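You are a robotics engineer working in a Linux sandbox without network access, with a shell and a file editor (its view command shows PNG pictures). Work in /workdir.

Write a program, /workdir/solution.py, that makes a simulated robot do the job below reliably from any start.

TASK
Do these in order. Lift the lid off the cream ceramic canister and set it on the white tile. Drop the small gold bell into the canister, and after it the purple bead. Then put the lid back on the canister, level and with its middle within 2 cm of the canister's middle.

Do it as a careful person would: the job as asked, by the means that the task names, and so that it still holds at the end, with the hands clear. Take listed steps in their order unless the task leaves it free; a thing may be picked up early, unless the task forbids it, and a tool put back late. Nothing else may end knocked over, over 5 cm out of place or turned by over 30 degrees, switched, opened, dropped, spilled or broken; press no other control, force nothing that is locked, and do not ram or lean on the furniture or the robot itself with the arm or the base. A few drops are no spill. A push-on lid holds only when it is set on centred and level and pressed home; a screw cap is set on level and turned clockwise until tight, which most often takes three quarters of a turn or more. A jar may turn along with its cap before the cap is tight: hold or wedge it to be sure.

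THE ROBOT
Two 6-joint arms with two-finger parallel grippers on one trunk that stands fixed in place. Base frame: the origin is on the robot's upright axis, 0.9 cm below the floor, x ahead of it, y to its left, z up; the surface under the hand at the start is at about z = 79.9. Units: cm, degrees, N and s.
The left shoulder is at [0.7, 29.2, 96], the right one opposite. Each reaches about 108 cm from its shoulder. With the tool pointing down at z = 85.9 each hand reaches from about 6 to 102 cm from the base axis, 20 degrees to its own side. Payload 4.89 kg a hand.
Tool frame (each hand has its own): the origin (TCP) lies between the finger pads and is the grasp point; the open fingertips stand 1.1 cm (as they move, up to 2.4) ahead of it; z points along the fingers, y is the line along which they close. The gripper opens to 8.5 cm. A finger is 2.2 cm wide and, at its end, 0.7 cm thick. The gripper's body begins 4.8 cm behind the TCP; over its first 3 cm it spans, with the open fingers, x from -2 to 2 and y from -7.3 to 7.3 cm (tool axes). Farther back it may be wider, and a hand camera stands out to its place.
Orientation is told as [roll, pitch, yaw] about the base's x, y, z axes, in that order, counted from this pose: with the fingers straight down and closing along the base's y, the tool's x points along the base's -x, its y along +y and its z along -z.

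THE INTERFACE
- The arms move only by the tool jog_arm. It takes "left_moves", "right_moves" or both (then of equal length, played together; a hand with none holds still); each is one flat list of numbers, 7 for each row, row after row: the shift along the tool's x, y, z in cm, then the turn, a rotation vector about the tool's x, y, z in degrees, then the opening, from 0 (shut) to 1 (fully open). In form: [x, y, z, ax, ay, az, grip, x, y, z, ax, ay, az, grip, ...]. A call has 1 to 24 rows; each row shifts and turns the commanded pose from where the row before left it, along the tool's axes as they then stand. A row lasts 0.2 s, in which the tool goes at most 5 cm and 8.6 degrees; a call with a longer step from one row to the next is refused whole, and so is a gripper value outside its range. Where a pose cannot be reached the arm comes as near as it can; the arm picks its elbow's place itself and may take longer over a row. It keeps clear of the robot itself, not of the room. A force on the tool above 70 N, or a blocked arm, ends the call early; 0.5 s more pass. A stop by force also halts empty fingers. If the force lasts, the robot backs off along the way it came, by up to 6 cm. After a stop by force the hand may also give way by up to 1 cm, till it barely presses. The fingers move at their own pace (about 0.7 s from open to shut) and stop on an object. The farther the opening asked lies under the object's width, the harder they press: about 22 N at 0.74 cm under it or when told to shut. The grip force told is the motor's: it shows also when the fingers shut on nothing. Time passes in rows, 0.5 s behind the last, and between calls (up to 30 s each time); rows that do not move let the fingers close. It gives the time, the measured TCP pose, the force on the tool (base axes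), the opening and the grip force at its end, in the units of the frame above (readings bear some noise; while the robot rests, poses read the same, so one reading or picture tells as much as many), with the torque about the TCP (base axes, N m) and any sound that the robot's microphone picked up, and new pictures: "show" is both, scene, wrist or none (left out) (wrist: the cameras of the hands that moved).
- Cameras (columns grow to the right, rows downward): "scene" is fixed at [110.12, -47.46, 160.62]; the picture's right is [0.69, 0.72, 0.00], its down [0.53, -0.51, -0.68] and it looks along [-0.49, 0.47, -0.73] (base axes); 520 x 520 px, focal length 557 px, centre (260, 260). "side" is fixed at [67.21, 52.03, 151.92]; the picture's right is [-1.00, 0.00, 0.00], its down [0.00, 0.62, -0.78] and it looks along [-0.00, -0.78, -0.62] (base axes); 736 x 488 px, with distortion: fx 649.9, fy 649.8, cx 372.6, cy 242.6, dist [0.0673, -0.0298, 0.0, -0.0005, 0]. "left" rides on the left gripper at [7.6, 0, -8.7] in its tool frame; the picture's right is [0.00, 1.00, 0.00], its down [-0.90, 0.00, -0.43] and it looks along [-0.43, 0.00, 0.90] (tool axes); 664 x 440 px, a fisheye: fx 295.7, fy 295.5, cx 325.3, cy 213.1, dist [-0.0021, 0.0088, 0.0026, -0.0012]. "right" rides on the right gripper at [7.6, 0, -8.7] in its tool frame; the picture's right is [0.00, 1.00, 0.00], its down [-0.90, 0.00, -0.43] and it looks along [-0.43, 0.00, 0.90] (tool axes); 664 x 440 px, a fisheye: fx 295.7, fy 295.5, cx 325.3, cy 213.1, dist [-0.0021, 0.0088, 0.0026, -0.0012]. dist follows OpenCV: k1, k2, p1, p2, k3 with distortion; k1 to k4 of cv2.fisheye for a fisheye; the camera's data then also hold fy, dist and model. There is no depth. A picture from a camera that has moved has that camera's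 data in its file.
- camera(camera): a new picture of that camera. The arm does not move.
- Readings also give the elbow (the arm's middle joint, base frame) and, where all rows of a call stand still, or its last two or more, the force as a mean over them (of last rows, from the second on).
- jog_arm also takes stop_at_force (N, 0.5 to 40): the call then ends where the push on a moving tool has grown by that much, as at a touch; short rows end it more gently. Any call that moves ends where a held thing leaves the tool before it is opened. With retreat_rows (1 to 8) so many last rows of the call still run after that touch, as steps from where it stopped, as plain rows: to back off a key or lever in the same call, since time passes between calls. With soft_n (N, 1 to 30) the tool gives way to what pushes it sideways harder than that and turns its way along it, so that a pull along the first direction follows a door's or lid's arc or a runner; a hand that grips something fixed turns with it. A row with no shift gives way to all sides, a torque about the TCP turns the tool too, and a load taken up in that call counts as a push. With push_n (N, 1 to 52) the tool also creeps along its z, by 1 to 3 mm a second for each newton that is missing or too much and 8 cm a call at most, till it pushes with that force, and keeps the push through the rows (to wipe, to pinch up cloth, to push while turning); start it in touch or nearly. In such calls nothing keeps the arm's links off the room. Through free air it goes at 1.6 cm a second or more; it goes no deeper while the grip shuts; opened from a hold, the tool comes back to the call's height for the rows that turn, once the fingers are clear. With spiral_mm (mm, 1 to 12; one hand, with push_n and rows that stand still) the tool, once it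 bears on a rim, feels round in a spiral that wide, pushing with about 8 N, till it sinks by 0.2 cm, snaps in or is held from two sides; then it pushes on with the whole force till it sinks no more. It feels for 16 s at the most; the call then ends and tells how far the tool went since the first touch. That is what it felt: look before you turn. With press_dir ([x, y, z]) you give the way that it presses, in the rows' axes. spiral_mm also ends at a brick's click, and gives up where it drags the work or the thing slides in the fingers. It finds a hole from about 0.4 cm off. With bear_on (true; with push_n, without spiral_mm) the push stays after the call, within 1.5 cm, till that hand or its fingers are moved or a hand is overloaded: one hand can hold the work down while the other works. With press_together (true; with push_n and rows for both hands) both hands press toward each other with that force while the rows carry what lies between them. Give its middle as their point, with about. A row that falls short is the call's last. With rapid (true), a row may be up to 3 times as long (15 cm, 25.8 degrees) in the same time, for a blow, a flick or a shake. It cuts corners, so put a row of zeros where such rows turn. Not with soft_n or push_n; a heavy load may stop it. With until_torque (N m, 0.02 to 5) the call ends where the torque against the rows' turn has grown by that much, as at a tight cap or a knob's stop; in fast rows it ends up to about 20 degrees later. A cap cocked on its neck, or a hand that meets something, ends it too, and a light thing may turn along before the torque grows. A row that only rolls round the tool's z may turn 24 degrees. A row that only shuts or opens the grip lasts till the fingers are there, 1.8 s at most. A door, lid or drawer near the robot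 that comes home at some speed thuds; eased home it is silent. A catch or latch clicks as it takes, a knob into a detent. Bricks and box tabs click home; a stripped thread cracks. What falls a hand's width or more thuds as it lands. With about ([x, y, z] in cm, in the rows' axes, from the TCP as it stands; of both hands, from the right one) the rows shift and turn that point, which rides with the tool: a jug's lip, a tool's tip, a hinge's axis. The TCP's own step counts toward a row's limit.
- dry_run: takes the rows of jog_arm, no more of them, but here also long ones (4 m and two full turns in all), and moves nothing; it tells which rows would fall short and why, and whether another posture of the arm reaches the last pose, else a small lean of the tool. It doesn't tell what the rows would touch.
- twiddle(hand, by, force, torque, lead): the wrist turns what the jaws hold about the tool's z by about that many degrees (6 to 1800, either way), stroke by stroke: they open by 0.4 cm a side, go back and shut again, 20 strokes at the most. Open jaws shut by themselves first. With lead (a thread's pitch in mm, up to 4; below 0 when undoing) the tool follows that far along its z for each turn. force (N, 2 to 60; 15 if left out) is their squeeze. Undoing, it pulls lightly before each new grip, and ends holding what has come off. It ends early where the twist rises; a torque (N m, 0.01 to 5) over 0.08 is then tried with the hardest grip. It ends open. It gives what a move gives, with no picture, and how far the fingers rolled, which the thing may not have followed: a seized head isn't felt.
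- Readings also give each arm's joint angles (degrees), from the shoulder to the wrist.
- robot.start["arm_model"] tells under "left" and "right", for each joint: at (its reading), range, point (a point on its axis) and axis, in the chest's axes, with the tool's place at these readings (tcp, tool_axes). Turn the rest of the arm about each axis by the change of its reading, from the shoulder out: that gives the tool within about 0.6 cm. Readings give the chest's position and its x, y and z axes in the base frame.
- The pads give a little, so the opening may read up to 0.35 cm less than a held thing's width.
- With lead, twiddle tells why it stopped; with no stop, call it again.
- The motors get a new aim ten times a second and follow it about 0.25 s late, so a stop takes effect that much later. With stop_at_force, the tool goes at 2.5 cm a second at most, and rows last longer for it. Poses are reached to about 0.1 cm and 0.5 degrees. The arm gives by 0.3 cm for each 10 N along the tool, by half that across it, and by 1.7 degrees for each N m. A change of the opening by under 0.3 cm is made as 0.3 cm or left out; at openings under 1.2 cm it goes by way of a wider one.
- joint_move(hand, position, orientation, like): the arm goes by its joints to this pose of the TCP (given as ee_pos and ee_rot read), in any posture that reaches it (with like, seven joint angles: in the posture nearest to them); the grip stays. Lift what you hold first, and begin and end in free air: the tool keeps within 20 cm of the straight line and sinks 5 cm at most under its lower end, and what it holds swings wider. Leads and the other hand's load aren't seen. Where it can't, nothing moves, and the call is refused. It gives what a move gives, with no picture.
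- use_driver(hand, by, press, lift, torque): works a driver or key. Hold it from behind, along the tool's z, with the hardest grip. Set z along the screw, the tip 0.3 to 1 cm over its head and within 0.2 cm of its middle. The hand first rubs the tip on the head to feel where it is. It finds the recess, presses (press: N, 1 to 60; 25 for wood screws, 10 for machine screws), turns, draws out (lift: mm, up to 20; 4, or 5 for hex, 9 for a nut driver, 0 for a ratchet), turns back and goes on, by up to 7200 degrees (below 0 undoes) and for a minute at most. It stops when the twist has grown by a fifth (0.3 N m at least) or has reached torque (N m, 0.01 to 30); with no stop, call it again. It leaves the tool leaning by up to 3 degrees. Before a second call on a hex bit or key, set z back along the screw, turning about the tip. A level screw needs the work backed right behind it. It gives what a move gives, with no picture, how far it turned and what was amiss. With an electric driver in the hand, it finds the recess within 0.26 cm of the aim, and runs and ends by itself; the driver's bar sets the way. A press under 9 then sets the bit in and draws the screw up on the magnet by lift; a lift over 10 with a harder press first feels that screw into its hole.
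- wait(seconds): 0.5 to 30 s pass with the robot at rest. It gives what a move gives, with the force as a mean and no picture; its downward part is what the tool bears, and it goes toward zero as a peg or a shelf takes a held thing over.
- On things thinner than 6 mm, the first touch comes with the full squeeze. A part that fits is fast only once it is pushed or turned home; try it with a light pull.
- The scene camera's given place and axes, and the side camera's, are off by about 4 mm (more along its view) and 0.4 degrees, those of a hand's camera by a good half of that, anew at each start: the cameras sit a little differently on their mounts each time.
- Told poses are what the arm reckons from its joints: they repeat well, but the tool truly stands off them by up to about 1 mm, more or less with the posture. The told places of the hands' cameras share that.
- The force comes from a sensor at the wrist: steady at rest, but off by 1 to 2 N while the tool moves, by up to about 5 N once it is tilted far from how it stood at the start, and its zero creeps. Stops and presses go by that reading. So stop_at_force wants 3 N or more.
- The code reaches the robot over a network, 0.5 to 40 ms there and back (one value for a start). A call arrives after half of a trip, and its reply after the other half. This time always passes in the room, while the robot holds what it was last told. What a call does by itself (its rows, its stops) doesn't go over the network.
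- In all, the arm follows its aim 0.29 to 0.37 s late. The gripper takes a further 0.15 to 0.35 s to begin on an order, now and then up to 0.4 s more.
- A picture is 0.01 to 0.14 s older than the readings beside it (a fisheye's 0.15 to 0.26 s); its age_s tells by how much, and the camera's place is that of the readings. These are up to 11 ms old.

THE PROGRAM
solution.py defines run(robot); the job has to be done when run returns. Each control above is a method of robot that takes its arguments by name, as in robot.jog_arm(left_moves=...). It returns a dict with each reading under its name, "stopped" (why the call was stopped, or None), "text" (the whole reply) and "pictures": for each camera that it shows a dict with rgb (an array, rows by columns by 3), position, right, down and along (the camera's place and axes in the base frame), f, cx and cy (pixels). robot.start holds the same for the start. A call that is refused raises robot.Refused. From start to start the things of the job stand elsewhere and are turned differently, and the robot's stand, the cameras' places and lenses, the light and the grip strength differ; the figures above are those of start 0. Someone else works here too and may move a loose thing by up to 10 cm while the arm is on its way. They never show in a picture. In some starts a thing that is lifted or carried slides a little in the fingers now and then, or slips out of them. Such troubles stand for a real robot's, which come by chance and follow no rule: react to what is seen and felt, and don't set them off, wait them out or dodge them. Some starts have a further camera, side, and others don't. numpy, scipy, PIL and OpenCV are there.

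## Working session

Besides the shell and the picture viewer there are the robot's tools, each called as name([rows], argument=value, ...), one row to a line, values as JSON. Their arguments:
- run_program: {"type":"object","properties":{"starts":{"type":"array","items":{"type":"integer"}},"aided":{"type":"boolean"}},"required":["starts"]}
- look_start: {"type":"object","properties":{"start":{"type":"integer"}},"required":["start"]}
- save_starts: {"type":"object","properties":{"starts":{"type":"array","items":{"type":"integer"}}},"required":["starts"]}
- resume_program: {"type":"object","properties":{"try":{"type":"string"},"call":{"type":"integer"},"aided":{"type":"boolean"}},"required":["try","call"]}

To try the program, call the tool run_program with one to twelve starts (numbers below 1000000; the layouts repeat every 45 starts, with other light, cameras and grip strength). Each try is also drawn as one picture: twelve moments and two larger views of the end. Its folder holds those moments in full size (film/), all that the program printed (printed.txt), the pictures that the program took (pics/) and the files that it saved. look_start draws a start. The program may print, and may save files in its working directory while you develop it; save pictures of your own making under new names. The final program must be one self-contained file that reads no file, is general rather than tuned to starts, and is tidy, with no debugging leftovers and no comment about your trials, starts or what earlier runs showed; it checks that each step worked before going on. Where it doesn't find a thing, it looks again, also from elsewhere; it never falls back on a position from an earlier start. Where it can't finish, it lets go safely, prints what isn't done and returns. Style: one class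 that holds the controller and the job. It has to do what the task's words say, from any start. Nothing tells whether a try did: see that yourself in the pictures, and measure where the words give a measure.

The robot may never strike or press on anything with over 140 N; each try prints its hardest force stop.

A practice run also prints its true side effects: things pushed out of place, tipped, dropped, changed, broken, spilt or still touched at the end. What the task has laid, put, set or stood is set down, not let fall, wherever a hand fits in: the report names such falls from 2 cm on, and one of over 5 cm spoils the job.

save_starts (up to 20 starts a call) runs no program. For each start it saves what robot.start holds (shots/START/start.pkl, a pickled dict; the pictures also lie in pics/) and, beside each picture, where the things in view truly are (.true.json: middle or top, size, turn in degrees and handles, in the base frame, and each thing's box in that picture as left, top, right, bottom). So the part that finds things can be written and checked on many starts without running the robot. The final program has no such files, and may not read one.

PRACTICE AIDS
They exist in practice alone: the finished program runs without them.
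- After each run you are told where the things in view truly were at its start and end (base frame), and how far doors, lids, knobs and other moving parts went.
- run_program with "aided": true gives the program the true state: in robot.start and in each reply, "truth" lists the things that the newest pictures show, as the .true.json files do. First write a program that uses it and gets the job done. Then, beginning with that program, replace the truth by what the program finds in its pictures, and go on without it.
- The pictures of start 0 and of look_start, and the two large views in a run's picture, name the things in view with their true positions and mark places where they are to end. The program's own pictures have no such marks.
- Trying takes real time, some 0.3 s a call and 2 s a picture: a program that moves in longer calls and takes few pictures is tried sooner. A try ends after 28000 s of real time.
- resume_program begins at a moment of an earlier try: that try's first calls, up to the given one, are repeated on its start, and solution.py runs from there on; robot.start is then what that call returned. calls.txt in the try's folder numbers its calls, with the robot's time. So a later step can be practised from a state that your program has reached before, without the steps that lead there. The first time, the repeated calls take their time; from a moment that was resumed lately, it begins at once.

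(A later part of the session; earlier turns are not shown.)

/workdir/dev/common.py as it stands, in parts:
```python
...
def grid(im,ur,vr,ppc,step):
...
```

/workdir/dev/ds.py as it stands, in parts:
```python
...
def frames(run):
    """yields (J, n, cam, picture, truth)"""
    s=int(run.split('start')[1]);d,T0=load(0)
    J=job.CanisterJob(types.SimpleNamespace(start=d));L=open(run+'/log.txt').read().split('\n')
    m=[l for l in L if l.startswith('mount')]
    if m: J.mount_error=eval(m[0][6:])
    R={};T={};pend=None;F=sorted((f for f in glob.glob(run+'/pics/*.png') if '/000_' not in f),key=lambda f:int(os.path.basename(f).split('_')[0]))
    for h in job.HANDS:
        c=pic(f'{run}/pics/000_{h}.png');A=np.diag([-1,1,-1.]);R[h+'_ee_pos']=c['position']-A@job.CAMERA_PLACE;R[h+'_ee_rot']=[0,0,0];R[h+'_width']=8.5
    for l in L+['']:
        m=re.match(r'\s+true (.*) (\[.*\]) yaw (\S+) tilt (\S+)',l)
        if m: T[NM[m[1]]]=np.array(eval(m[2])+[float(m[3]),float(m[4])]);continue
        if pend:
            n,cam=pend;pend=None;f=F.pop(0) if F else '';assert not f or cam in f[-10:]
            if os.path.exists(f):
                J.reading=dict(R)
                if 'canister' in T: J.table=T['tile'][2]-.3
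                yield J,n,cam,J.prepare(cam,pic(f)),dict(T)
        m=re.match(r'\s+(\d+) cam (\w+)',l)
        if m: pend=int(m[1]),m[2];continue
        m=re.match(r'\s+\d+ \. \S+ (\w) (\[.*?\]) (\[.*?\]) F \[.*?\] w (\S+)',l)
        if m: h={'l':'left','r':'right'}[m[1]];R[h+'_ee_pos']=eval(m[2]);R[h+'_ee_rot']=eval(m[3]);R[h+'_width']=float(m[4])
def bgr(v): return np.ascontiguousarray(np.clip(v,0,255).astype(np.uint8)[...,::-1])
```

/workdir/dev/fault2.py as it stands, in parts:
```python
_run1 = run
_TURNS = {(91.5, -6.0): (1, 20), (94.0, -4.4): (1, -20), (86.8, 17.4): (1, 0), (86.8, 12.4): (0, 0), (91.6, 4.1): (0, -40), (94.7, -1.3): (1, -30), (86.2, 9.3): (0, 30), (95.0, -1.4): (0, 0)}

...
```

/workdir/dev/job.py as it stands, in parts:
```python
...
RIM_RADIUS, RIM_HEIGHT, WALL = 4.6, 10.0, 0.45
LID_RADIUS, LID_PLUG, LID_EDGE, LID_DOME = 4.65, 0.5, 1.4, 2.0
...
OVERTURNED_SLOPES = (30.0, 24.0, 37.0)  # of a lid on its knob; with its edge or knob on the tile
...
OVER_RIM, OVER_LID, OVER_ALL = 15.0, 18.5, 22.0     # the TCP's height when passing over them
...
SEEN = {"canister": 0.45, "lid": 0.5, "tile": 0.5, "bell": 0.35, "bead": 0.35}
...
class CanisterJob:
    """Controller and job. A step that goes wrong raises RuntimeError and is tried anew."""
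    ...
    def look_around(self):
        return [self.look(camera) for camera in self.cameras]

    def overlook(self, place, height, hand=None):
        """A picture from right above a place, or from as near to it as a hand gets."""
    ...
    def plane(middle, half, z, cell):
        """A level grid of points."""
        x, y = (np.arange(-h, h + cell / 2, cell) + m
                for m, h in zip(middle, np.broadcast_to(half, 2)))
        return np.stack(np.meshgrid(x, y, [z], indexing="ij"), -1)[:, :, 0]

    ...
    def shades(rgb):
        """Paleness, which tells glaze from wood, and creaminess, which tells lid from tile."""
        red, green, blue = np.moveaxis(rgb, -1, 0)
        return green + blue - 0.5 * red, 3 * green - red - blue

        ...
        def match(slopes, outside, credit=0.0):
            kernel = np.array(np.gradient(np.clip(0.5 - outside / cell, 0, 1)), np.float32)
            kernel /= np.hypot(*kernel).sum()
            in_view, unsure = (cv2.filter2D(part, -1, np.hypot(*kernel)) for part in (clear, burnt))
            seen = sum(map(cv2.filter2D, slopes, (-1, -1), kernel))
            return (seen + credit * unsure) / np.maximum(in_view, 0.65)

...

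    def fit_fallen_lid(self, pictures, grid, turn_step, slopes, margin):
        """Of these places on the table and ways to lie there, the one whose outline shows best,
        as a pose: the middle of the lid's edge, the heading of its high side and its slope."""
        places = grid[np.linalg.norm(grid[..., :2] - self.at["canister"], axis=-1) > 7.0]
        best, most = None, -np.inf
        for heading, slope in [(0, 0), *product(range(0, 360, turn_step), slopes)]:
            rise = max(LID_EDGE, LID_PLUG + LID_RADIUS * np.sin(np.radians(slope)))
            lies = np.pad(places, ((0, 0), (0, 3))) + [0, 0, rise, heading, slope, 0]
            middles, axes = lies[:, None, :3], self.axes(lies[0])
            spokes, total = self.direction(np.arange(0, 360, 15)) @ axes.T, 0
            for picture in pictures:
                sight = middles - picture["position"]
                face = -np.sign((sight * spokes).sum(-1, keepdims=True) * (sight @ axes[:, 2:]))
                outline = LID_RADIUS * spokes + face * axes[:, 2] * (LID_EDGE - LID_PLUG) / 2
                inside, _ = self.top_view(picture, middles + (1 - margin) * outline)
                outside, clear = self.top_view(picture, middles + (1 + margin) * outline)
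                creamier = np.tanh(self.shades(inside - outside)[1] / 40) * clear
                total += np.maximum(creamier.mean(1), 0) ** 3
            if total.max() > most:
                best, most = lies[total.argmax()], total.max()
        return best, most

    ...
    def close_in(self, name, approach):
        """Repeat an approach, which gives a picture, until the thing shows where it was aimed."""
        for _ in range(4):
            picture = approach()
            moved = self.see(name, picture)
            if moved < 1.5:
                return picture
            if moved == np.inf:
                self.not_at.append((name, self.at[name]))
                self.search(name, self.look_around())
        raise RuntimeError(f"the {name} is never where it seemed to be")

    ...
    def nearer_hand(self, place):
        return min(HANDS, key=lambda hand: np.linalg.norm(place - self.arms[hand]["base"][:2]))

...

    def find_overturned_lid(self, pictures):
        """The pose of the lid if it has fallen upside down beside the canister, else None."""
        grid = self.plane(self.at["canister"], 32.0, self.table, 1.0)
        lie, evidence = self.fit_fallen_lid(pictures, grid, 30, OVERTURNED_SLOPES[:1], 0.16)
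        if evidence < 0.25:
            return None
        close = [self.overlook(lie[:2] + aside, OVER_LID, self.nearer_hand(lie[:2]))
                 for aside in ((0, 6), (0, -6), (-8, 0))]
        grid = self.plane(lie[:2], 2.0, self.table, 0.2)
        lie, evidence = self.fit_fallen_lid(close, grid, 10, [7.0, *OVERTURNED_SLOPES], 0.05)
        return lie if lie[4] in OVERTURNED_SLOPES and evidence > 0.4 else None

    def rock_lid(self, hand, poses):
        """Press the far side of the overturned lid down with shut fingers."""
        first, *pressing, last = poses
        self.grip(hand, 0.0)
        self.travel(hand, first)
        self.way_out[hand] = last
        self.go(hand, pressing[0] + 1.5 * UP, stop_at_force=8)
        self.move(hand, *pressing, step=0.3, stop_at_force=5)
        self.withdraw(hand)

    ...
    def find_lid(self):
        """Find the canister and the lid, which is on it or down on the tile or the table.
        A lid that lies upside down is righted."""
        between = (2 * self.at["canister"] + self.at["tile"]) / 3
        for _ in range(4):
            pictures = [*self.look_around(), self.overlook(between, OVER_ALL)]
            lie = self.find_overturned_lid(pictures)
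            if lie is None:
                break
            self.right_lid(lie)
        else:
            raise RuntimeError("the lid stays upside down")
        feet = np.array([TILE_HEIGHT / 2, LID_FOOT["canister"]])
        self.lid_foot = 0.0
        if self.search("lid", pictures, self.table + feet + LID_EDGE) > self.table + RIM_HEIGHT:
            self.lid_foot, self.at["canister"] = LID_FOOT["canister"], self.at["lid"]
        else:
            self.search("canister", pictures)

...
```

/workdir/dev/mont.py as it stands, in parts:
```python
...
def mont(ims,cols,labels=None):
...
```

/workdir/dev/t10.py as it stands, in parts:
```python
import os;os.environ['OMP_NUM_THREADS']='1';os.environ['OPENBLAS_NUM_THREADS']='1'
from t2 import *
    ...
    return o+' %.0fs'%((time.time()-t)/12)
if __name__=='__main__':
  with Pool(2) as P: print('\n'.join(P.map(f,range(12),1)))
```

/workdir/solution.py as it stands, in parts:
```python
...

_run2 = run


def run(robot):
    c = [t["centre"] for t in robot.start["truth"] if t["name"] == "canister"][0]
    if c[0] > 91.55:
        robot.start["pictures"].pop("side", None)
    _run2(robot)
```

run_program(starts=[180,181,182,138,184,188,189,190], aided=true)

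```text
start 180: the program ran to its end; ended at 254 s after 177 calls; force stops 0; side effects: none; picture: runs/014_start180/film.png
truly, at the start (base frame, cm): canister lid middle [91.5, -6.0, 90.5], turned -5.0 degrees; fern tile middle [85.3, -24.5, 79.4], turned -159.0 degrees; jingle bell middle [84.6, -12.2, 80.1], turned 130.0 degrees; canister middle [91.5, -6.0, 84.1], turned -5.0 degrees; wooden bead middle [79.6, -7.6, 79.9], turned -120.0 degrees; chalk stick middle [67.6, -49.2, 81.5], turned 144.0 degrees; chalk stick middle [69.3, -50.5, 81.5], turned 144.0 degrees; chalk stick middle [71.0, -51.7, 81.5], turned 144.0 degrees; chalk box middle [69.3, -50.5, 80.7], turned 144.0 degrees; quilting ruler middle [56.3, -54.2, 79.2], turned 174.0 degrees; pin jar middle [86.8, -55.7, 93.1], turned -115.0 degrees
truly, at the end (base frame, cm): canister lid middle [91.6, -6.0, 90.5], turned 42.0 degrees; fern tile middle [85.3, -24.5, 79.4], turned -159.0 degrees; canister middle [91.5, -6.0, 84.1], turned -5.0 degrees; chalk stick middle [67.6, -49.2, 81.5], turned 144.0 degrees; quilting ruler middle [56.3, -54.2, 79.2], turned 174.0 degrees; chalk stick middle [69.3, -50.5, 81.5], turned 144.0 degrees; chalk box middle [69.3, -50.5, 80.7], turned 144.0 degrees; chalk stick middle [71.0, -51.7, 81.5], turned 144.0 degrees
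truly, parts that move: sewing cabinet lid turns from 0 (shut) to 180 (open) degrees: -0 at the start, -0 to -0 on the way, -0 at the end; fourth walnut drawer slides from 0 (shut) to 281 (open) mm: 0 at the start, 0 to 0 on the way, 0 at the end
test harness lets the lid go: 1 20 5.5
Trying to put the lid back on: the lid is not in the fingers.
The job is done.

start 181: the program ran to its end; ended at 576 s after 375 calls; force stops 0; side effects: none; picture: runs/014_start181/film.png
truly, at the start (base frame, cm): canister lid middle [94.0, -4.4, 91.2], turned 66.0 degrees; fern tile middle [94.5, -18.7, 80.1], turned 7.0 degrees; jingle bell middle [84.0, 17.2, 80.7], turned 111.0 degrees; canister middle [94.0, -4.4, 84.8], turned 66.0 degrees; wooden bead middle [93.9, 14.8, 80.6], turned -56.0 degrees; quilting ruler middle [61.2, -44.0, 79.9], turned 177.0 degrees; chalk stick middle [72.2, -38.5, 82.2], turned 147.0 degrees; chalk stick middle [73.9, -39.7, 82.2], turned 147.0 degrees; chalk box middle [73.9, -39.7, 81.4], turned 147.0 degrees; chalk stick middle [75.7, -40.8, 82.2], turned 147.0 degrees
truly, at the end (base frame, cm): canister lid middle [94.0, -4.2, 91.2], turned -48.0 degrees; fern tile middle [94.5, -18.7, 80.1], turned 6.0 degrees; jingle bell middle [94.5, -1.3, 80.8], turned 94.0 degrees; canister middle [94.0, -4.4, 84.8], turned 66.0 degrees; wooden bead middle [91.4, -4.1, 80.9], turned 129.0 degrees; quilting ruler middle [61.2, -44.0, 79.9], turned 177.0 degrees; chalk stick middle [72.2, -38.5, 82.2], turned 147.0 degrees; chalk stick middle [73.9, -39.7, 82.2], turned 147.0 degrees; chalk box middle [73.9, -39.7, 81.4], turned 147.0 degrees; chalk stick middle [75.7, -40.8, 82.2], turned 147.0 degrees
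truly, parts that move: sewing cabinet lid turns from 0 (shut) to 180 (open) degrees: -0 at the start, -0 to -0 on the way, -0 at the end
test harness lets the lid go: 1 -20 5.5
Trying to put the lid back on: the lid is not in the fingers.
Trying to put the lid back on: nothing was felt where a touch was due.
Trying to put the lid back on: nothing was felt where a touch was due.
Trying to put the lid back on: nothing was felt where a touch was due.
Trying to put the lid back on: the lid has not sunk into the rim.
The job is done.

start 182: the program ran to its end; ended at 366 s after 218 calls; force stops 0; side effects: none; picture: runs/014_start182/film.png
truly, at the start (base frame, cm): canister lid middle [86.8, 17.4, 90.0], turned 66.0 degrees; fern tile middle [86.8, -19.9, 78.9], turned 124.0 degrees; jingle bell middle [77.1, 2.8, 79.6], turned -33.0 degrees; canister middle [86.8, 17.4, 83.6], turned 66.0 degrees; wooden bead middle [94.3, 6.9, 79.4], turned -156.0 degrees
truly, at the end (base frame, cm): canister lid middle [86.7, 17.6, 90.0], turned -170.0 degrees; fern tile middle [86.8, -19.9, 78.9], turned 124.0 degrees; canister middle [86.8, 17.5, 83.6], turned 66.0 degrees; wooden bead middle [89.4, 15.9, 79.9], turned 18.0 degrees; quilting ruler middle [57.0, -45.0, 78.8], turned 175.0 degrees; chalk stick middle [68.2, -39.9, 81.0], turned 145.0 degrees; chalk stick middle [69.9, -41.1, 81.0], turned 145.0 degrees; chalk box middle [69.9, -41.1, 80.2], turned 145.0 degrees; chalk stick middle [71.6, -42.3, 81.0], turned 145.0 degrees; pin jar middle [87.6, -46.2, 92.7], turned -115.0 degrees; ribbon spool middle [75.0, -51.6, 79.7], turned 88.0 degrees
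truly, parts that move: sewing cabinet lid turns from 0 (shut) to 180 (open) degrees: -0 at the start, -0 to -0 on the way, -0 at the end
test harness lets the lid go: 1 0 4.8
Trying to put the lid back on: the lid is not in the fingers.
The job is done.

start 138: the program ran to its end; ended at 330 s after 215 calls; force stops 0; side effects: none; picture: runs/014_start138/film.png
truly, at the start (base frame, cm): canister lid middle [86.8, 12.4, 90.6], turned 147.0 degrees; fern tile middle [94.2, -5.1, 79.4], turned 133.0 degrees; jingle bell middle [83.2, 20.9, 80.1], turned 2.0 degrees; canister middle [86.8, 12.4, 84.1], turned 147.0 degrees; wooden bead middle [96.8, 31.3, 79.9], turned 161.0 degrees; chalk stick middle [75.8, -30.5, 81.5], turned 154.0 degrees; quilting ruler middle [65.6, -37.2, 79.3], turned -176.0 degrees; chalk stick middle [77.7, -31.4, 81.5], turned 154.0 degrees; chalk box middle [77.7, -31.4, 80.7], turned 154.0 degrees; chalk stick middle [79.6, -32.3, 81.5], turned 154.0 degrees
truly, at the end (base frame, cm): canister lid middle [86.8, 12.3, 90.6], turned 3.0 degrees; fern tile middle [94.2, -5.1, 79.4], turned 134.0 degrees; jingle bell middle [84.3, 14.0, 80.2], turned -158.0 degrees; canister middle [86.8, 12.4, 84.1], turned 147.0 degrees; wooden bead middle [87.3, 10.6, 80.3], turned 28.0 degrees; quilting ruler middle [65.6, -37.2, 79.3], turned -176.0 degrees; chalk stick middle [75.8, -30.5, 81.5], turned 154.0 degrees; chalk stick middle [77.7, -31.4, 81.5], turned 154.0 degrees; chalk box middle [77.7, -31.4, 80.7], turned 154.0 degrees; chalk stick middle [79.6, -32.3, 81.5], turned 154.0 degrees
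truly, parts that move: sewing cabinet lid turns from 0 (shut) to 180 (open) degrees: -0 at the start, -0 to -0 on the way, -0 at the end
test harness lets the lid go: 0 0 5.5
Trying to set the lid on the tile: the lid is not in the fingers.
The job is done.

start 184: the program ran to its end; ended at 244 s after 169 calls; force stops 0; side effects: none; picture: runs/014_start184/film.png
truly, at the start (base frame, cm): canister lid middle [91.6, 4.1, 90.2], turned -175.0 degrees; fern tile middle [96.3, -10.0, 79.1], turned 9.0 degrees; jingle bell middle [93.9, 25.3, 79.8], turned 140.0 degrees; canister middle [91.6, 4.1, 83.8], turned -175.0 degrees; wooden bead middle [89.4, 12.1, 79.6], turned 103.0 degrees; quilting ruler middle [64.9, -42.5, 79.0], turned -179.0 degrees; chalk stick middle [75.5, -36.1, 81.2], turned 151.0 degrees
truly, at the end (base frame, cm): canister lid middle [91.5, 4.2, 90.2], turned 168.0 degrees; fern tile middle [96.3, -10.0, 79.1], turned 9.0 degrees; jingle bell middle [94.3, 3.3, 79.8], turned -144.0 degrees; canister middle [91.6, 4.1, 83.8], turned -175.0 degrees; wooden bead middle [91.0, 1.6, 80.0], turned -42.0 degrees; quilting ruler middle [64.9, -42.5, 79.0], turned -179.0 degrees; chalk stick middle [75.5, -36.1, 81.2], turned 151.0 degrees; chalk stick middle [77.3, -37.2, 81.2], turned 151.0 degrees; chalk box middle [77.3, -37.2, 80.4], turned 151.0 degrees; chalk stick middle [79.2, -38.2, 81.2], turned 151.0 degrees
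truly, parts that move: sewing cabinet lid turns from 0 (shut) to 180 (open) degrees: -0 at the start, -0 to -0 on the way, -0 at the end
test harness lets the lid go: 0 -40 8.0
Trying to set the lid on the tile: the lid is not in the fingers.
The job is done.

start 188: the program ran to its end; ended at 274 s after 179 calls; force stops 0; side effects: none; picture: runs/014_start188/film.png
truly, at the start (base frame, cm): canister lid middle [94.7, -1.3, 90.7], turned 26.0 degrees; fern tile middle [92.0, -16.4, 79.6], turned 156.0 degrees; jingle bell middle [89.3, 17.7, 80.3], turned -3.0 degrees; canister middle [94.7, -1.3, 84.3], turned 26.0 degrees; wooden bead middle [94.6, 12.4, 80.1], turned 36.0 degrees; chalk stick middle [73.1, -36.4, 81.7], turned 149.0 degrees; chalk stick middle [74.9, -37.5, 81.7], turned 149.0 degrees; quilting ruler middle [62.3, -42.3, 79.4], turned 179.0 degrees; chalk box middle [74.9, -37.5, 80.9], turned 149.0 degrees; chalk stick middle [76.7, -38.6, 81.7], turned 149.0 degrees; pin jar middle [92.8, -41.2, 93.3], turned -110.0 degrees
truly, at the end (base frame, cm): canister lid middle [94.8, -1.3, 90.7], turned 63.0 degrees; fern tile middle [92.0, -16.4, 79.6], turned 156.0 degrees; jingle bell middle [92.7, -3.5, 80.3], turned -137.0 degrees; canister middle [94.7, -1.3, 84.3], turned 26.0 degrees; wooden bead middle [94.7, -3.5, 80.5], turned -5.0 degrees; quilting ruler middle [62.3, -42.3, 79.4], turned 179.0 degrees; chalk stick middle [73.1, -36.4, 81.7], turned 149.0 degrees; chalk stick middle [74.9, -37.5, 81.7], turned 149.0 degrees; chalk box middle [74.9, -37.5, 80.9], turned 149.0 degrees; chalk stick middle [76.7, -38.6, 81.7], turned 149.0 degrees
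truly, parts that move: sewing cabinet lid turns from 0 (shut) to 180 (open) degrees: -0 at the start, -0 to -0 on the way, -0 at the end
test harness lets the lid go: 1 -30 5.5
Trying to put the lid back on: the lid is not in the fingers.
The job is done.

start 189: the program ran to its end; ended at 305 s after 215 calls; force stops 0; side effects: none; picture: runs/014_start189/film.png
truly, at the start (base frame, cm): canister lid middle [86.2, 9.3, 90.3], turned 82.0 degrees; fern tile middle [89.5, -31.1, 79.2], turned -159.0 degrees; jingle bell middle [66.1, 20.9, 79.9], turned 106.0 degrees; canister middle [86.2, 9.3, 83.9], turned 82.0 degrees; wooden bead middle [93.1, 19.3, 79.7], turned 117.0 degrees
truly, at the end (base frame, cm): canister lid middle [86.0, 9.5, 90.3], turned -66.0 degrees; fern tile middle [89.5, -31.1, 79.2], turned -159.0 degrees; jingle bell middle [88.5, 10.8, 80.3], turned -172.0 degrees; canister middle [86.0, 9.5, 83.9], turned 82.0 degrees; wooden bead middle [86.8, 9.8, 80.1], turned 47.0 degrees; quilting ruler middle [65.3, -47.8, 79.1], turned 180.0 degrees; chalk stick middle [76.0, -41.8, 81.3], turned 150.0 degrees; chalk stick middle [77.8, -42.8, 81.3], turned 150.0 degrees; chalk box middle [77.8, -42.8, 80.5], turned 150.0 degrees; chalk stick middle [79.6, -43.9, 81.3], turned 150.0 degrees
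truly, parts that move: sewing cabinet lid turns from 0 (shut) to 180 (open) degrees: -0 at the start, -0 to -0 on the way, -0 at the end
test harness lets the lid go: 0 30 6.8
Trying to set the lid on the tile: the lid is not in the fingers.
Trying to set the lid on the tile: the lid is not in the fingers.
The job is done.

start 190: the program ran to its end; ended at 231 s after 168 calls; force stops 0; side effects: none; picture: runs/014_start190/film.png
truly, at the start (base frame, cm): canister lid middle [95.0, -1.4, 90.3], turned -130.0 degrees; fern tile middle [91.3, -21.3, 79.2], turned -135.0 degrees; jingle bell middle [89.3, 16.9, 79.9], turned 89.0 degrees; canister middle [95.0, -1.4, 83.9], turned -130.0 degrees; wooden bead middle [84.6, 14.6, 79.7], turned 2.0 degrees
truly, at the end (base frame, cm): canister lid middle [94.9, -1.4, 90.3], turned -129.0 degrees; fern tile middle [91.3, -21.3, 79.2], turned -135.0 degrees; jingle bell middle [96.9, -2.4, 79.9], turned -103.0 degrees; canister middle [94.9, -1.4, 83.9], turned -130.0 degrees; wooden bead middle [97.0, -0.2, 80.1], turned -78.0 degrees; quilting ruler middle [60.9, -46.5, 79.1], turned 175.0 degrees; chalk stick middle [72.0, -41.4, 81.3], turned 145.0 degrees; chalk stick middle [73.8, -42.6, 81.3], turned 145.0 degrees; chalk box middle [73.8, -42.6, 80.5], turned 145.0 degrees; chalk stick middle [75.5, -43.8, 81.3], turned 145.0 degrees
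truly, parts that move: sewing cabinet lid turns from 0 (shut) to 180 (open) degrees: -0 at the start, -0 to -0 on the way, -0 at the end
test harness lets the lid go: 0 0 1.0
Trying to set the lid on the tile: the lid is not in the fingers.
The job is done.
```

```bash
cd /workdir && cp dev/job_v4.py solution.py; for s in 180 182 138 184 188 189 190; do echo ==== $s; sed -n '/!! \(open\|close\)_canister/,$p' runs/014_start$s/log.txt | grep "true canister lid\|fit_fallen\|rock_lid\|turn_lid_over\|!! [oc]\|search \['lid" | cut -c1-130 | head -14; done; echo ==== 181;  sed -n '/!! \(open\|close\)_canister/,$p' runs/014_start181/log.txt | grep "true canister lid\|fit_fallen\|rock_lid\|turn_lid_over\|!! \|search \['lid\|touch_down\|see \['lid\|set_lid\|look_with" | cut -c1-150
```

```text
==== 180
!! close_canister [] the lid is not in the fingers
        true canister lid [97.2, -29.0, 81.0] yaw 42.0 tilt 0
* fit_fallen_lid [] (([ 96.59, -28.99,  80.49,   0.  ,   0.  ,   0.  ]), (2.6805627)) 
* fit_fallen_lid [] (([ 97.19, -29.19,  80.49, 100.  ,   7.  ,   0.  ]), (2.3718014)) 
* search ['lid'] 80.79311134178417 at [ 96.75 -28.5 ] ERR [-0.45  0.5 ]
        true canister lid [82.2, -4.1, 94.7] yaw 43.0 tilt 1
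        true canister lid [91.5, -6.1, 93.0] yaw 42.0 tilt 0
        true canister lid [91.6, -6.0, 90.5] yaw 42.0 tilt 0
==== 182
!! close_canister [] the lid is not in the fingers
        true canister lid [88.1, 2.9, 80.5] yaw -42.0 tilt 150
* fit_fallen_lid [] (([ 87.85,   3.5 ,  81.49, 270.  ,  30.  ,   0.  ]), (2.6609375)) 
* fit_fallen_lid [] (([ 88.25,   3.5 ,  81.49, 270.  ,  30.  ,   0.  ]), (2.7596781)) 
* turn_lid_over ['right'] None 
        true canister lid [89.6, 0.2, 80.5] yaw -169.0 tilt 0
* fit_fallen_lid [] (([89.85,  0.5 , 80.06,  0.  ,  0.  ,  0.  ]), (2.412681)) 
* fit_fallen_lid [] (([ 89.85,   0.3 ,  80.06, 220.  ,   7.  ,   0.  ]), (2.8404567)) 
* search ['lid'] 80.36470561128965 at [89.5   0.25] ERR [-0.1   0.05]
        true canister lid [79.2, 23.1, 94.2] yaw -169.0 tilt 0
        true canister lid [86.8, 17.5, 92.5] yaw -169.0 tilt 0
        true canister lid [86.7, 17.6, 90.0] yaw -170.0 tilt 0
==== 138
!! open_canister [] the lid is not in the fingers
        true canister lid [97.6, -5.3, 81.5] yaw -75.0 tilt 141
* fit_fallen_lid [] (([ 97.92,  -6.52,  82.09, 150.  ,  30.  ,   0.  ]), (0.44598573)) 
* fit_fallen_lid [] (([ 98.32,  -5.72,  82.56, 140.  ,  37.  ,   0.  ]), (0.74564636)) 
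* turn_lid_over ['left'] None 
        true canister lid [99.4, -5.3, 81.7] yaw 3.0 tilt 0
* fit_fallen_lid [] (([99.92, -5.52, 80.66,  0.  ,  0.  ,  0.  ]), (1.482301)) 
* fit_fallen_lid [] (([ 99.52,  -5.12,  80.66, 250.  ,   7.  ,   0.  ]), (1.9705482)) 
* search ['lid'] 80.96189967148398 at [99.75 -5.  ] ERR [0.35 0.3 ]
        true canister lid [94.3, -5.0, 84.2] yaw 3.0 tilt 0
        true canister lid [94.2, -5.0, 81.7] yaw 3.0 tilt 0
        true canister lid [79.9, 5.7, 94.7] yaw 3.0 tilt 0
        true canister lid [86.7, 12.3, 93.0] yaw 3.0 tilt 0
        true canister lid [86.8, 12.3, 90.6] yaw 3.0 tilt 0
==== 184
!! open_canister [] the lid is not in the fingers
        true canister lid [85.3, -17.6, 80.7] yaw 157.0 tilt 0
* fit_fallen_lid [] (([ 85.71, -16.85,  80.19,   0.  ,   0.  ,   0.  ]), (1.0650241)) 
* fit_fallen_lid [] (([ 85.51, -17.65,  80.19, 170.  ,   7.  ,   0.  ]), (2.6228929)) 
* search ['lid'] 80.49311134178417 at [ 85.5  -17.25] ERR [0.2  0.35]
        true canister lid [96.3, -10.0, 83.9] yaw 162.0 tilt 2
        true canister lid [96.3, -10.1, 81.3] yaw 162.0 tilt 0
        true canister lid [84.1, -1.8, 94.6] yaw 162.0 tilt 1
        true canister lid [91.6, 4.1, 92.7] yaw 166.0 tilt 0
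        true canister lid [91.5, 4.2, 90.2] yaw 168.0 tilt 0
==== 188
!! close_canister [] the lid is not in the fingers
        true canister lid [86.8, -26.2, 81.2] yaw 63.0 tilt 0
* fit_fallen_lid [] (([ 86.82, -26.25,  80.7 ,   0.  ,   0.  ,   0.  ]), (1.063137)) 
* fit_fallen_lid [] (([ 87.02, -26.05,  80.7 , 230.  ,   7.  ,   0.  ]), (2.9105654)) 
* search ['lid'] 81.00189967148398 at [ 86.75 -25.75] ERR [-0.05  0.45]
        true canister lid [86.9, -6.7, 94.9] yaw 63.0 tilt 0
        true canister lid [94.7, -1.3, 93.1] yaw 63.0 tilt 0
        true canister lid [94.8, -1.3, 90.7] yaw 63.0 tilt 0
==== 189
!! open_canister [] the lid is not in the fingers
        true canister lid [103.7, -19.1, 80.8] yaw -70.0 tilt 0
* fit_fallen_lid [] (([104.16, -18.6 ,  80.28,   0.  ,   0.  ,   0.  ]), (1.9741054)) 
* fit_fallen_lid [] (([103.76, -19.  ,  80.28, 210.  ,   7.  ,   0.  ]), (2.5074623)) 
* search ['lid'] 80.58311134178417 at [103.75 -18.5 ] ERR [0.05 0.6 ]
!! open_canister [] the lid is not in the fingers
        true canister lid [103.6, -19.3, 80.8] yaw -67.0 tilt 0
* fit_fallen_lid [] (([104.25, -19.  ,  80.28,   0.  ,   0.  ,   0.  ]), (1.8986912)) 
* fit_fallen_lid [] (([103.65, -19.2 ,  80.28, 210.  ,   7.  ,   0.  ]), (2.469458)) 
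* search ['lid'] 80.58311134178417 at [103.75 -18.75] ERR [0.15 0.55]
        true canister lid [89.5, -30.9, 83.9] yaw -66.0 tilt 2
        true canister lid [89.3, -30.9, 81.4] yaw -66.0 tilt 0
        true canister lid [78.9, 3.1, 94.3] yaw -66.0 tilt 0
        true canister lid [86.0, 9.5, 92.8] yaw -66.0 tilt 0
==== 190
!! open_canister [] the lid is not in the fingers
        true canister lid [94.9, -1.2, 90.3] yaw -128.0 tilt 0
* fit_fallen_lid [] (([ 89.98, -20.35,  80.34,   0.  ,   0.  ,   0.  ]), (0.79978496)) 
* fit_fallen_lid [] (([ 90.38, -20.95,  81.77, 310.  ,  30.  ,   0.  ]), (0.28736585)) 
* search ['lid'] 89.84189967148399 at [94.75 -1.25] ERR [-0.15 -0.05]
        true canister lid [91.4, -21.2, 84.0] yaw -128.0 tilt 0
        true canister lid [91.4, -21.1, 81.4] yaw -129.0 tilt 0
        true canister lid [87.2, -6.8, 94.5] yaw -129.0 tilt 0
        true canister lid [95.0, -1.4, 92.9] yaw -129.0 tilt 0
        true canister lid [94.9, -1.4, 90.3] yaw -129.0 tilt 0
==== 181
!! close_canister [] the lid is not in the fingers
        true canister lid [91.1, -27.3, 81.6] yaw -82.0 tilt 149
* fit_fallen_lid [] (([ 94.08, -19.21,  82.58,  30.  ,  30.  ,   0.  ]), (0.37676874)) 
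* fit_fallen_lid [] (([ 94.28, -17.61,  83.05, 310.  ,  37.  ,   0.  ]), (0.24533619)) 
* search ['lid'] 81.45311134178418 at [ 94.5 -18.5] ERR [3.4 8.8]
* see ['lid'] 0.40677472563765277 at [ 94.9  -18.42] ERR [3.8  8.88]
* see ['lid'] 0.008808049976395454 at [ 94.91 -18.42] ERR [3.81 8.88]
!! touch_down ['right'] nothing was felt where a touch was due
!! close_canister [] nothing was felt where a touch was due
* fit_fallen_lid [] (([ 94.08, -19.23,  82.58,  60.  ,  30.  ,   0.  ]), (0.4035685)) 
* fit_fallen_lid [] (([ 93.88, -18.43,  82.14, 340.  ,  24.  ,   0.  ]), (0.2361183)) 
* search ['lid'] 81.45311134178418 at [ 94.5  -18.25] ERR [3.4  9.05]
* see ['lid'] 0.4189479067337569 at [ 94.91 -18.34] ERR [3.81 8.96]
* see ['lid'] 0.06973027145621652 at [ 94.89 -18.41] ERR [3.79 8.89]
!! touch_down ['right'] nothing was felt where a touch was due
!! close_canister [] nothing was felt where a touch was due
* fit_fallen_lid [] (([ 94.1 , -17.24,  82.58, 270.  ,  30.  ,   0.  ]), (0.40654442)) 
* fit_fallen_lid [] (([ 93.9 , -18.24,  82.14, 340.  ,  24.  ,   0.  ]), (0.25533062)) 
* search ['lid'] 81.45311134178418 at [ 94.5  -18.25] ERR [3.4  9.05]
* see ['lid'] 0.4089671937241516 at [ 94.89 -18.37] ERR [3.79 8.93]
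* see ['lid'] 0.01713335762974619 at [ 94.9  -18.39] ERR [3.8  8.91]
!! touch_down ['right'] nothing was felt where a touch was due
!! close_canister [] nothing was felt where a touch was due
* fit_fallen_lid [] (([ 91.1 , -28.25,  82.58, 300.  ,  30.  ,   0.  ]), (0.39716354)) 
* fit_fallen_lid [] (([ 91.3 , -27.65,  82.58, 110.  ,  30.  ,   0.  ]), (1.3045363)) 
* touch_down ['right'] 1.739326110152561 tableERR -0.05
* turn_lid_over ['right'] None 
        true canister lid [91.1, -25.7, 82.1] yaw -45.0 tilt 7
* fit_fallen_lid [] (([ 91.1 , -25.25,  81.15,   0.  ,   0.  ,   0.  ]), (0.6494529)) 
* fit_fallen_lid [] (([ 91.1 , -25.45,  81.15, 110.  ,   7.  ,   0.  ]), (2.234624)) 
* search ['lid'] 81.45311134178418 at [ 91.25 -25.75] ERR [ 0.15 -0.05]
* see ['lid'] 0.3126356228803298 at [ 91.15 -25.45] ERR [0.05 0.25]
* see ['lid'] 0.025061611415119135 at [ 91.13 -25.44] ERR [0.03 0.26]
* touch_down ['right'] 0.604608602919825 tableERR -0.05
        true canister lid [85.0, -2.1, 95.3] yaw -45.0 tilt 7
* look_with_lid ['right'] [ 0.84  0.19 -3.46] 
        true canister lid [94.3, -4.1, 93.6] yaw -45.0 tilt 7
* look_with_lid ['right'] [ 0.8   0.2  -3.49] 
* touch_down ['right'] 0.3960653788718389 tableERR -0.05
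* set_lid ['right'] 0.5446086029198369 
!! close_canister [] the lid has not sunk into the rim
        true canister lid [94.0, -4.5, 91.2] yaw -47.0 tilt 0
* fit_fallen_lid [] (([98.18,  1.74, 81.15,  0.  ,  0.  ,  0.  ]), (0.54747814)) 
* fit_fallen_lid [] (([100.18,   3.34,  82.14,  20.  ,  24.  ,   0.  ]), (0.015064287)) 
* search ['lid'] 90.65311134178418 at [94.  -4.5] ERR [0. 0.]
* see ['lid'] 0.08915946363878167 at [94.06 -4.44] ERR [0.06 0.06]
* touch_down ['right'] 0.0 tableERR -0.05
        true canister lid [86.1, -9.7, 95.4] yaw -48.0 tilt 1
* look_with_lid ['right'] [ 0.41  0.24 -3.42] 
        true canister lid [94.1, -4.3, 93.6] yaw -48.0 tilt 0
* look_with_lid ['right'] [ 0.35  0.22 -3.44] 
* touch_down ['right'] -0.054276196295830914 tableERR -0.05
* set_lid ['right'] 0.0 
        true canister lid [94.0, -4.2, 91.2] yaw -48.0 tilt 0
* see ['lid'] 0.07048191930723756 at [94.09 -4.14] ERR [0.09 0.06]
```

```bash
cd /workdir/dev && python3 - <<'E'
from ds import *
F=list(frames('/workdir/runs/014_start181'))
k=[i for i,f in enumerate(F) if f[2]=='scene'][2]
print([f[1:3] for f in F[k:k+12]])
S=[F[k+i] for i in (0,1,3,4,5,8)]
cv2.imwrite('m1.png',mont([cv2.resize(bgr(f[3]['rgb']),(531,352)) for f in S],3,['%d %s'%f[1:3] for f in S]))
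E
```

```text
[(127, 'scene'), (129, 'right'), (131, 'left'), (135, 'right'), (138, 'right'), (141, 'right'), (144, 'right'), (148, 'left'), (152, 'right'), (155, 'right'), (158, 'right'), (165, 'scene')]
```

View /workdir/dev/m1.png

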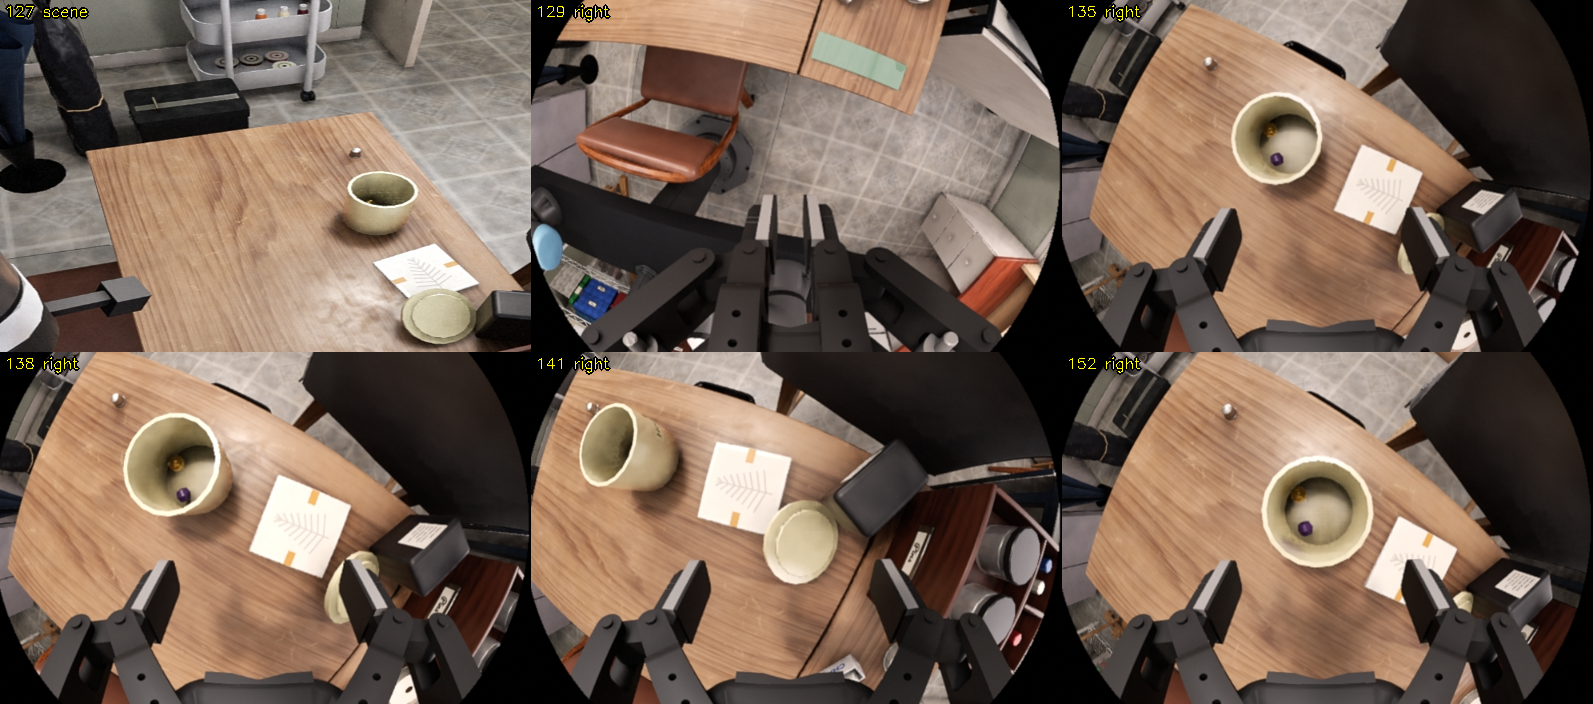

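```bash
cd /workdir/dev && cat > t11.py <<'E'
import os;os.environ['OMP_NUM_THREADS']='1';os.environ['OPENBLAS_NUM_THREADS']='1'
from ds import *
import inspect,textwrap
from multiprocessing import Pool
np.set_printoptions(precision=1,suppress=True,linewidth=200)
src=textwrap.dedent(inspect.getsource(job.CanisterJob.fit_fallen_lid))
old='np.tanh(self.shades(inside - outside)[1] / 40)'
V={}
for k,e in dict(cream=old,chroma='np.tanh((np.log((inside+12)/(outside+12))@[-1,2,-1])/0.12)',mix='np.tanh((np.log((inside+12)/(outside+12))@[-1,2.1,-1])/0.14)',yel='np.tanh((np.log((inside+12)/(outside+12))@[-0.9,2.05,-1.1])/0.12)').items():
    ns=dict(vars(job));assert old in src;exec(src.replace(old,e),ns);V[k]=ns['fit_fallen_lid']
def f(run):
    L=open('/workdir/runs/'+run+'/log.txt').read().split('\n');F={x[1]:x for x in frames('/workdir/runs/'+run)}
    cams=[];ep=[];o=''
    for l in L:
        m=re.match(r'\s+(\d+) cam (\w+)',l)
        if m:
            if m[2]=='scene': cams=[]
            cams.append(int(m[1]))
        if l.startswith('* fit_fallen'):
            ep.append((cams,[float(x) for x in re.findall(r'-?\d+\.\d*',l)]));cams=[]
    for (c,a),(c2,b) in zip(ep[::2],ep[1::2]):
        if any(n not in F for n in c+c2): continue
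        J=F[c[-1]][0];T=F[c2[-1]][4];J.at['canister']=T['canister'][:2];o+='%s %d true %s looked %s\n'%(run,c[0],T['lid'],a[:2])
        for k,fn in V.items():
            l1,e1=fn(J,[F[n][3] for n in c],J.plane(J.at['canister'],32.,J.table,1.),30,[30.],.16)
            l2,e2=fn(J,[F[n][3] for n in c2],J.plane(a[:2],2.,J.table,.25),20,[7.,30.,24.,37.],.05)
            o+='   %-7s coarse err %4.1f %.2f | fine err %4.1f %3.0f/%2.0f %.2f\n'%(k,np.linalg.norm(l1[:2]-T['lid'][:2]),e1,np.linalg.norm(l2[:2]-T['lid'][:2]),l2[3],l2[4],e2)
    return o
if __name__=='__main__':
    with Pool(2) as P: print(''.join(P.map(f,['013_start135','013_start139','014_start181','014_start138','014_start190','014_start184','014_start189'],1)))
E
python3 t11.py
```

```text
013_start135 26 true [ 83.8 -16.6  80.8 -18.  149. ] looked [83.58, -15.94]
   cream   coarse err  0.7 1.77 | fine err  0.5 340/30 1.06
   chroma  coarse err  0.7 0.65 | fine err  0.5 340/30 0.37
   mix     coarse err  0.7 0.99 | fine err  0.5 340/30 0.50
   yel     coarse err  0.7 0.73 | fine err  0.5 340/30 0.44
013_start135 52 true [ 85.9 -16.6  80.8 -15.  149. ] looked [86.58, -15.94]
   cream   coarse err  0.8 1.85 | fine err  0.7 200/30 1.71
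   chroma  coarse err 22.9 0.35 | fine err  0.6 200/30 0.14
   mix     coarse err  0.8 0.67 | fine err  0.7 200/30 0.32
   yel     coarse err 18.6 0.38 | fine err  0.6 200/30 0.18
013_start135 89 true [ 84.5 -16.5  81.7  29.    9. ] looked [84.58, -15.94]
   cream   coarse err  0.5 1.05 | fine err  0.3   0/ 0 1.78
   chroma  coarse err 23.3 0.38 | fine err  0.8 300/24 0.15
   mix     coarse err  0.5 0.36 | fine err  0.2  80/24 0.36
   yel     coarse err  7.4 0.34 | fine err  0.2  80/24 0.19
013_start139 27 true [ 100.    -9.    80.5 -114.   143. ] looked [100.73, -8.78]
   cream   coarse err  0.6 0.96 | fine err  0.9 200/37 0.82
   chroma  coarse err  0.6 0.40 | fine err  0.8 200/37 0.16
   mix     coarse err  0.6 0.47 | fine err  0.8 200/37 0.23
   yel     coarse err  0.6 0.39 | fine err  0.8 200/37 0.20
013_start139 65 true [100.1  -8.9  80.7 140.    0. ] looked [99.73, -8.78]
   cream   coarse err  1.1 0.95 | fine err  0.2   0/ 0 1.73
   chroma  coarse err  0.5 0.33 | fine err  0.2   0/ 0 0.19
   mix     coarse err  0.5 0.53 | fine err  0.2  40/ 7 0.33
   yel     coarse err  0.5 0.36 | fine err  0.2   0/ 0 0.25
014_start181 127 true [ 91.1 -27.3  81.6 -82.  149. ] looked [94.08, -19.21]
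   cream   coarse err  8.4 0.40 | fine err 10.2 300/37 0.24
   chroma  coarse err 29.7 0.66 | fine err 10.2 280/30 0.04
   mix     coarse err  0.1 0.44 | fine err 10.2 280/30 0.08
   yel     coarse err 29.7 0.59 | fine err 10.2 280/30 0.04
014_start181 165 true [ 91.1 -27.3  81.6 -82.  149. ] looked [94.08, -19.23]
   cream   coarse err  8.4 0.42 | fine err  8.6  80/37 0.24
   chroma  coarse err 29.7 0.71 | fine err 10.2 260/30 0.03
   mix     coarse err 29.7 0.44 | fine err  8.7 100/37 0.07
   yel     coarse err 29.7 0.66 | fine err  9.2  20/ 7 0.03
014_start181 203 true [ 91.1 -27.3  81.6 -82.  149. ] looked [94.1, -17.24]
   cream   coarse err  8.4 0.41 | fine err  9.5 340/24 0.26
   chroma  coarse err 29.7 0.66 | fine err  8.8 100/30 0.02
   mix     coarse err  0.1 0.46 | fine err  8.8  80/30 0.06
   yel     coarse err 29.7 0.58 | fine err  8.8 100/30 0.03
014_start181 241 true [ 91.1 -27.3  81.6 -82.  149. ] looked [91.1, -28.25]
   cream   coarse err  8.4 0.41 | fine err  0.4 100/30 1.12
   chroma  coarse err 29.7 0.70 | fine err  0.4 100/30 0.97
   mix     coarse err  0.1 0.44 | fine err  0.4 100/30 1.21
   yel     coarse err 29.7 0.65 | fine err  0.4 100/30 1.17
014_start181 277 true [ 91.1 -25.7  82.1 -45.    7. ] looked [91.1, -25.25]
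   cream   coarse err  0.3 0.63 | fine err  0.2  80/ 7 2.18
   chroma  coarse err 28.2 0.73 | fine err  0.2  80/ 7 0.84
   mix     coarse err 28.2 0.48 | fine err  0.2  80/ 7 1.35
   yel     coarse err 28.2 0.69 | fine err  0.2  80/ 7 1.05
014_start181 329 true [ 94.   -4.5  91.2 -47.    0. ] looked [98.18, 1.74]
   cream   coarse err  7.9 0.51 | fine err 10.1  20/30 0.02
   chroma  coarse err  8.1 0.06 | fine err  8.7 180/37 0.00
   mix     coarse err 21.8 0.13 | fine err 10.1  20/30 0.00
   yel     coarse err 21.8 0.12 | fine err  7.9 260/30 0.00
014_start138 27 true [ 97.6  -5.3  81.5 -75.  141. ] looked [97.92, -6.52]
   cream   coarse err  1.3 0.41 | fine err  0.8 140/37 0.62
   chroma  coarse err 26.9 0.63 | fine err  0.7 140/37 0.61
   mix     coarse err  1.3 0.43 | fine err  0.7 140/37 0.61
   yel     coarse err 26.9 0.54 | fine err  0.7 140/37 0.70
014_start138 65 true [99.4 -5.3 81.7  3.   0. ] looked [99.92, -5.52]
   cream   coarse err  0.5 1.47 | fine err  0.3 160/ 7 1.76
   chroma  coarse err 10.0 0.72 | fine err  0.0  20/ 7 0.26
   mix     coarse err 10.0 0.50 | fine err  0.0  20/ 7 0.45
   yel     coarse err 10.0 0.73 | fine err  0.0  20/ 7 0.36
014_start190 26 true [  94.9   -1.2   90.3 -128.     0. ] looked [89.98, -20.35]
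   cream   coarse err 19.8 0.76 | fine err 20.4 340/24 0.27
   chroma  coarse err 27.4 0.07 | fine err 20.5 300/ 7 0.01
   mix     coarse err 27.4 0.15 | fine err 20.4 320/24 0.02
   yel     coarse err 27.4 0.13 | fine err 20.5 300/ 7 0.01
014_start184 24 true [ 85.3 -17.6  80.7 157.    0. ] looked [85.71, -16.85]
   cream   coarse err  0.8 1.11 | fine err  0.2 140/ 7 2.69
   chroma  coarse err 15.8 0.35 | fine err  0.2 200/ 7 0.12
   mix     coarse err 15.8 0.33 | fine err  0.2 200/ 7 0.56
   yel     coarse err 15.8 0.34 | fine err  0.2 200/ 7 0.16
014_start189 27 true [103.7 -19.1  80.8 -70.    0. ] looked [104.16, -18.6]
   cream   coarse err  0.7 1.98 | fine err  0.0 100/ 7 2.45
   chroma  coarse err  0.7 0.92 | fine err  0.0 120/ 7 1.48
   mix     coarse err  0.7 1.33 | fine err  0.0 120/ 7 1.67
   yel     coarse err  0.7 0.91 | fine err  0.0 120/ 7 1.43
014_start189 67 true [103.6 -19.3  80.8 -67.    0. ] looked [104.25, -19.0]
   cream   coarse err  0.9 1.98 | fine err  0.2 180/ 7 2.49
   chroma  coarse err  0.9 0.97 | fine err  0.2 180/ 7 1.60
   mix     coarse err  0.9 1.30 | fine err  0.2 180/ 7 1.77
   yel     coarse err  0.9 0.92 | fine err  0.2 180/ 7 1.53
```

```bash
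cd /workdir/dev && python3 - <<'E'
s=open('job.py').read()
def rep(a,b,n=1):
    global s
    assert s.count(a)==n,(a,s.count(a))
    s=s.replace(a,b)
def cut(a,b,new):
    global s
    i=s.index(a);j=s.index(b,i);s=s[:i]+new+s[j:]
cut('    def find_overturned_lid(self','    def rock_lid(self','''    def find_overturned_lid(self, pictures):
        """The pose of the lid if it has fallen upside down beside the canister, else None."""
        places = self.plane(self.at["canister"], 32.0, self.table, 1.0).reshape(-1, 3)
        ruled_out, radius = self.at["canister"], RIM_RADIUS + LID_RADIUS - 1.0
        for _ in range(2):
            places = places[np.linalg.norm(places[:, :2] - ruled_out, axis=1) > radius]
            lie, evidence = self.fit_fallen_lid(pictures, places, 30, OVERTURNED_SLOPES[:1], 0.16)
            if evidence < 0.3:
                break
            close = [self.overlook(lie[:2] + aside, OVER_LID, self.nearer_hand(lie[:2]))
                     for aside in ((0, 6), (0, -6), (-8, 0))]
            near = self.plane(lie[:2], 2.0, self.table, 0.2).reshape(-1, 3)
            lie, evidence = self.fit_fallen_lid(close, near, 10, [7.0, *OVERTURNED_SLOPES], 0.05)
            if evidence > SEEN["lid"]:
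                return lie if lie[4] in OVERTURNED_SLOPES else None
            pictures, ruled_out, radius = pictures + close, lie[:2], 3.0
        return None

''')
rep('def fit_fallen_lid(self, pictures, grid, turn_step','def fit_fallen_lid(self, pictures, places, turn_step')
rep('''        places = grid[np.linalg.norm(grid[..., :2] - self.at["canister"], axis=-1) > 7.0]
''','')
rep('''        between = (2 * self.at["canister"] + self.at["tile"]) / 3
        for _ in range(4):
            pictures = [*self.look_around(), self.overlook(between, OVER_ALL)]
''','''        for _ in range(4):
            pictures = self.look_around() + [self.overlook(self.at[name] - (4.0, 0.0), OVER_ALL)
                                             for name in ("canister", "tile")]
''')
open('job.py','w').write(s)
f=open('fault2.py').read()
i=f.index('_TURNS =');j=f.index('\n',i)
f=f[:i]+'_TURNS = {(91.5, -6.0): (1, -20), (94.0, -4.4): (1, -20), (86.8, 17.4): (0, 20), (86.8, 12.4): (0, 0), (91.6, 4.1): (0, -10), (94.7, -1.3): (0, -10), (86.2, 9.3): (0, 0), (95.0, -1.4): (0, 0)}'+f[j:]
f+='''

_run2 = run


def run(robot):
    c = [t["centre"] for t in robot.start["truth"] if t["name"] == "canister"][0]
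    if c[0] > 91.55:
        robot.start["pictures"].pop("side", None)
    _run2(robot)
'''
open('fault2.py','w').write(f)
E
awk 'length>100' job.py; python3 -m pyflakes job.py 2>&1 | head; cd .. && cat dev/job.py dev/wrap.py dev/fault2.py > solution.py
```

```text
python3.13: No module named pyflakes
```

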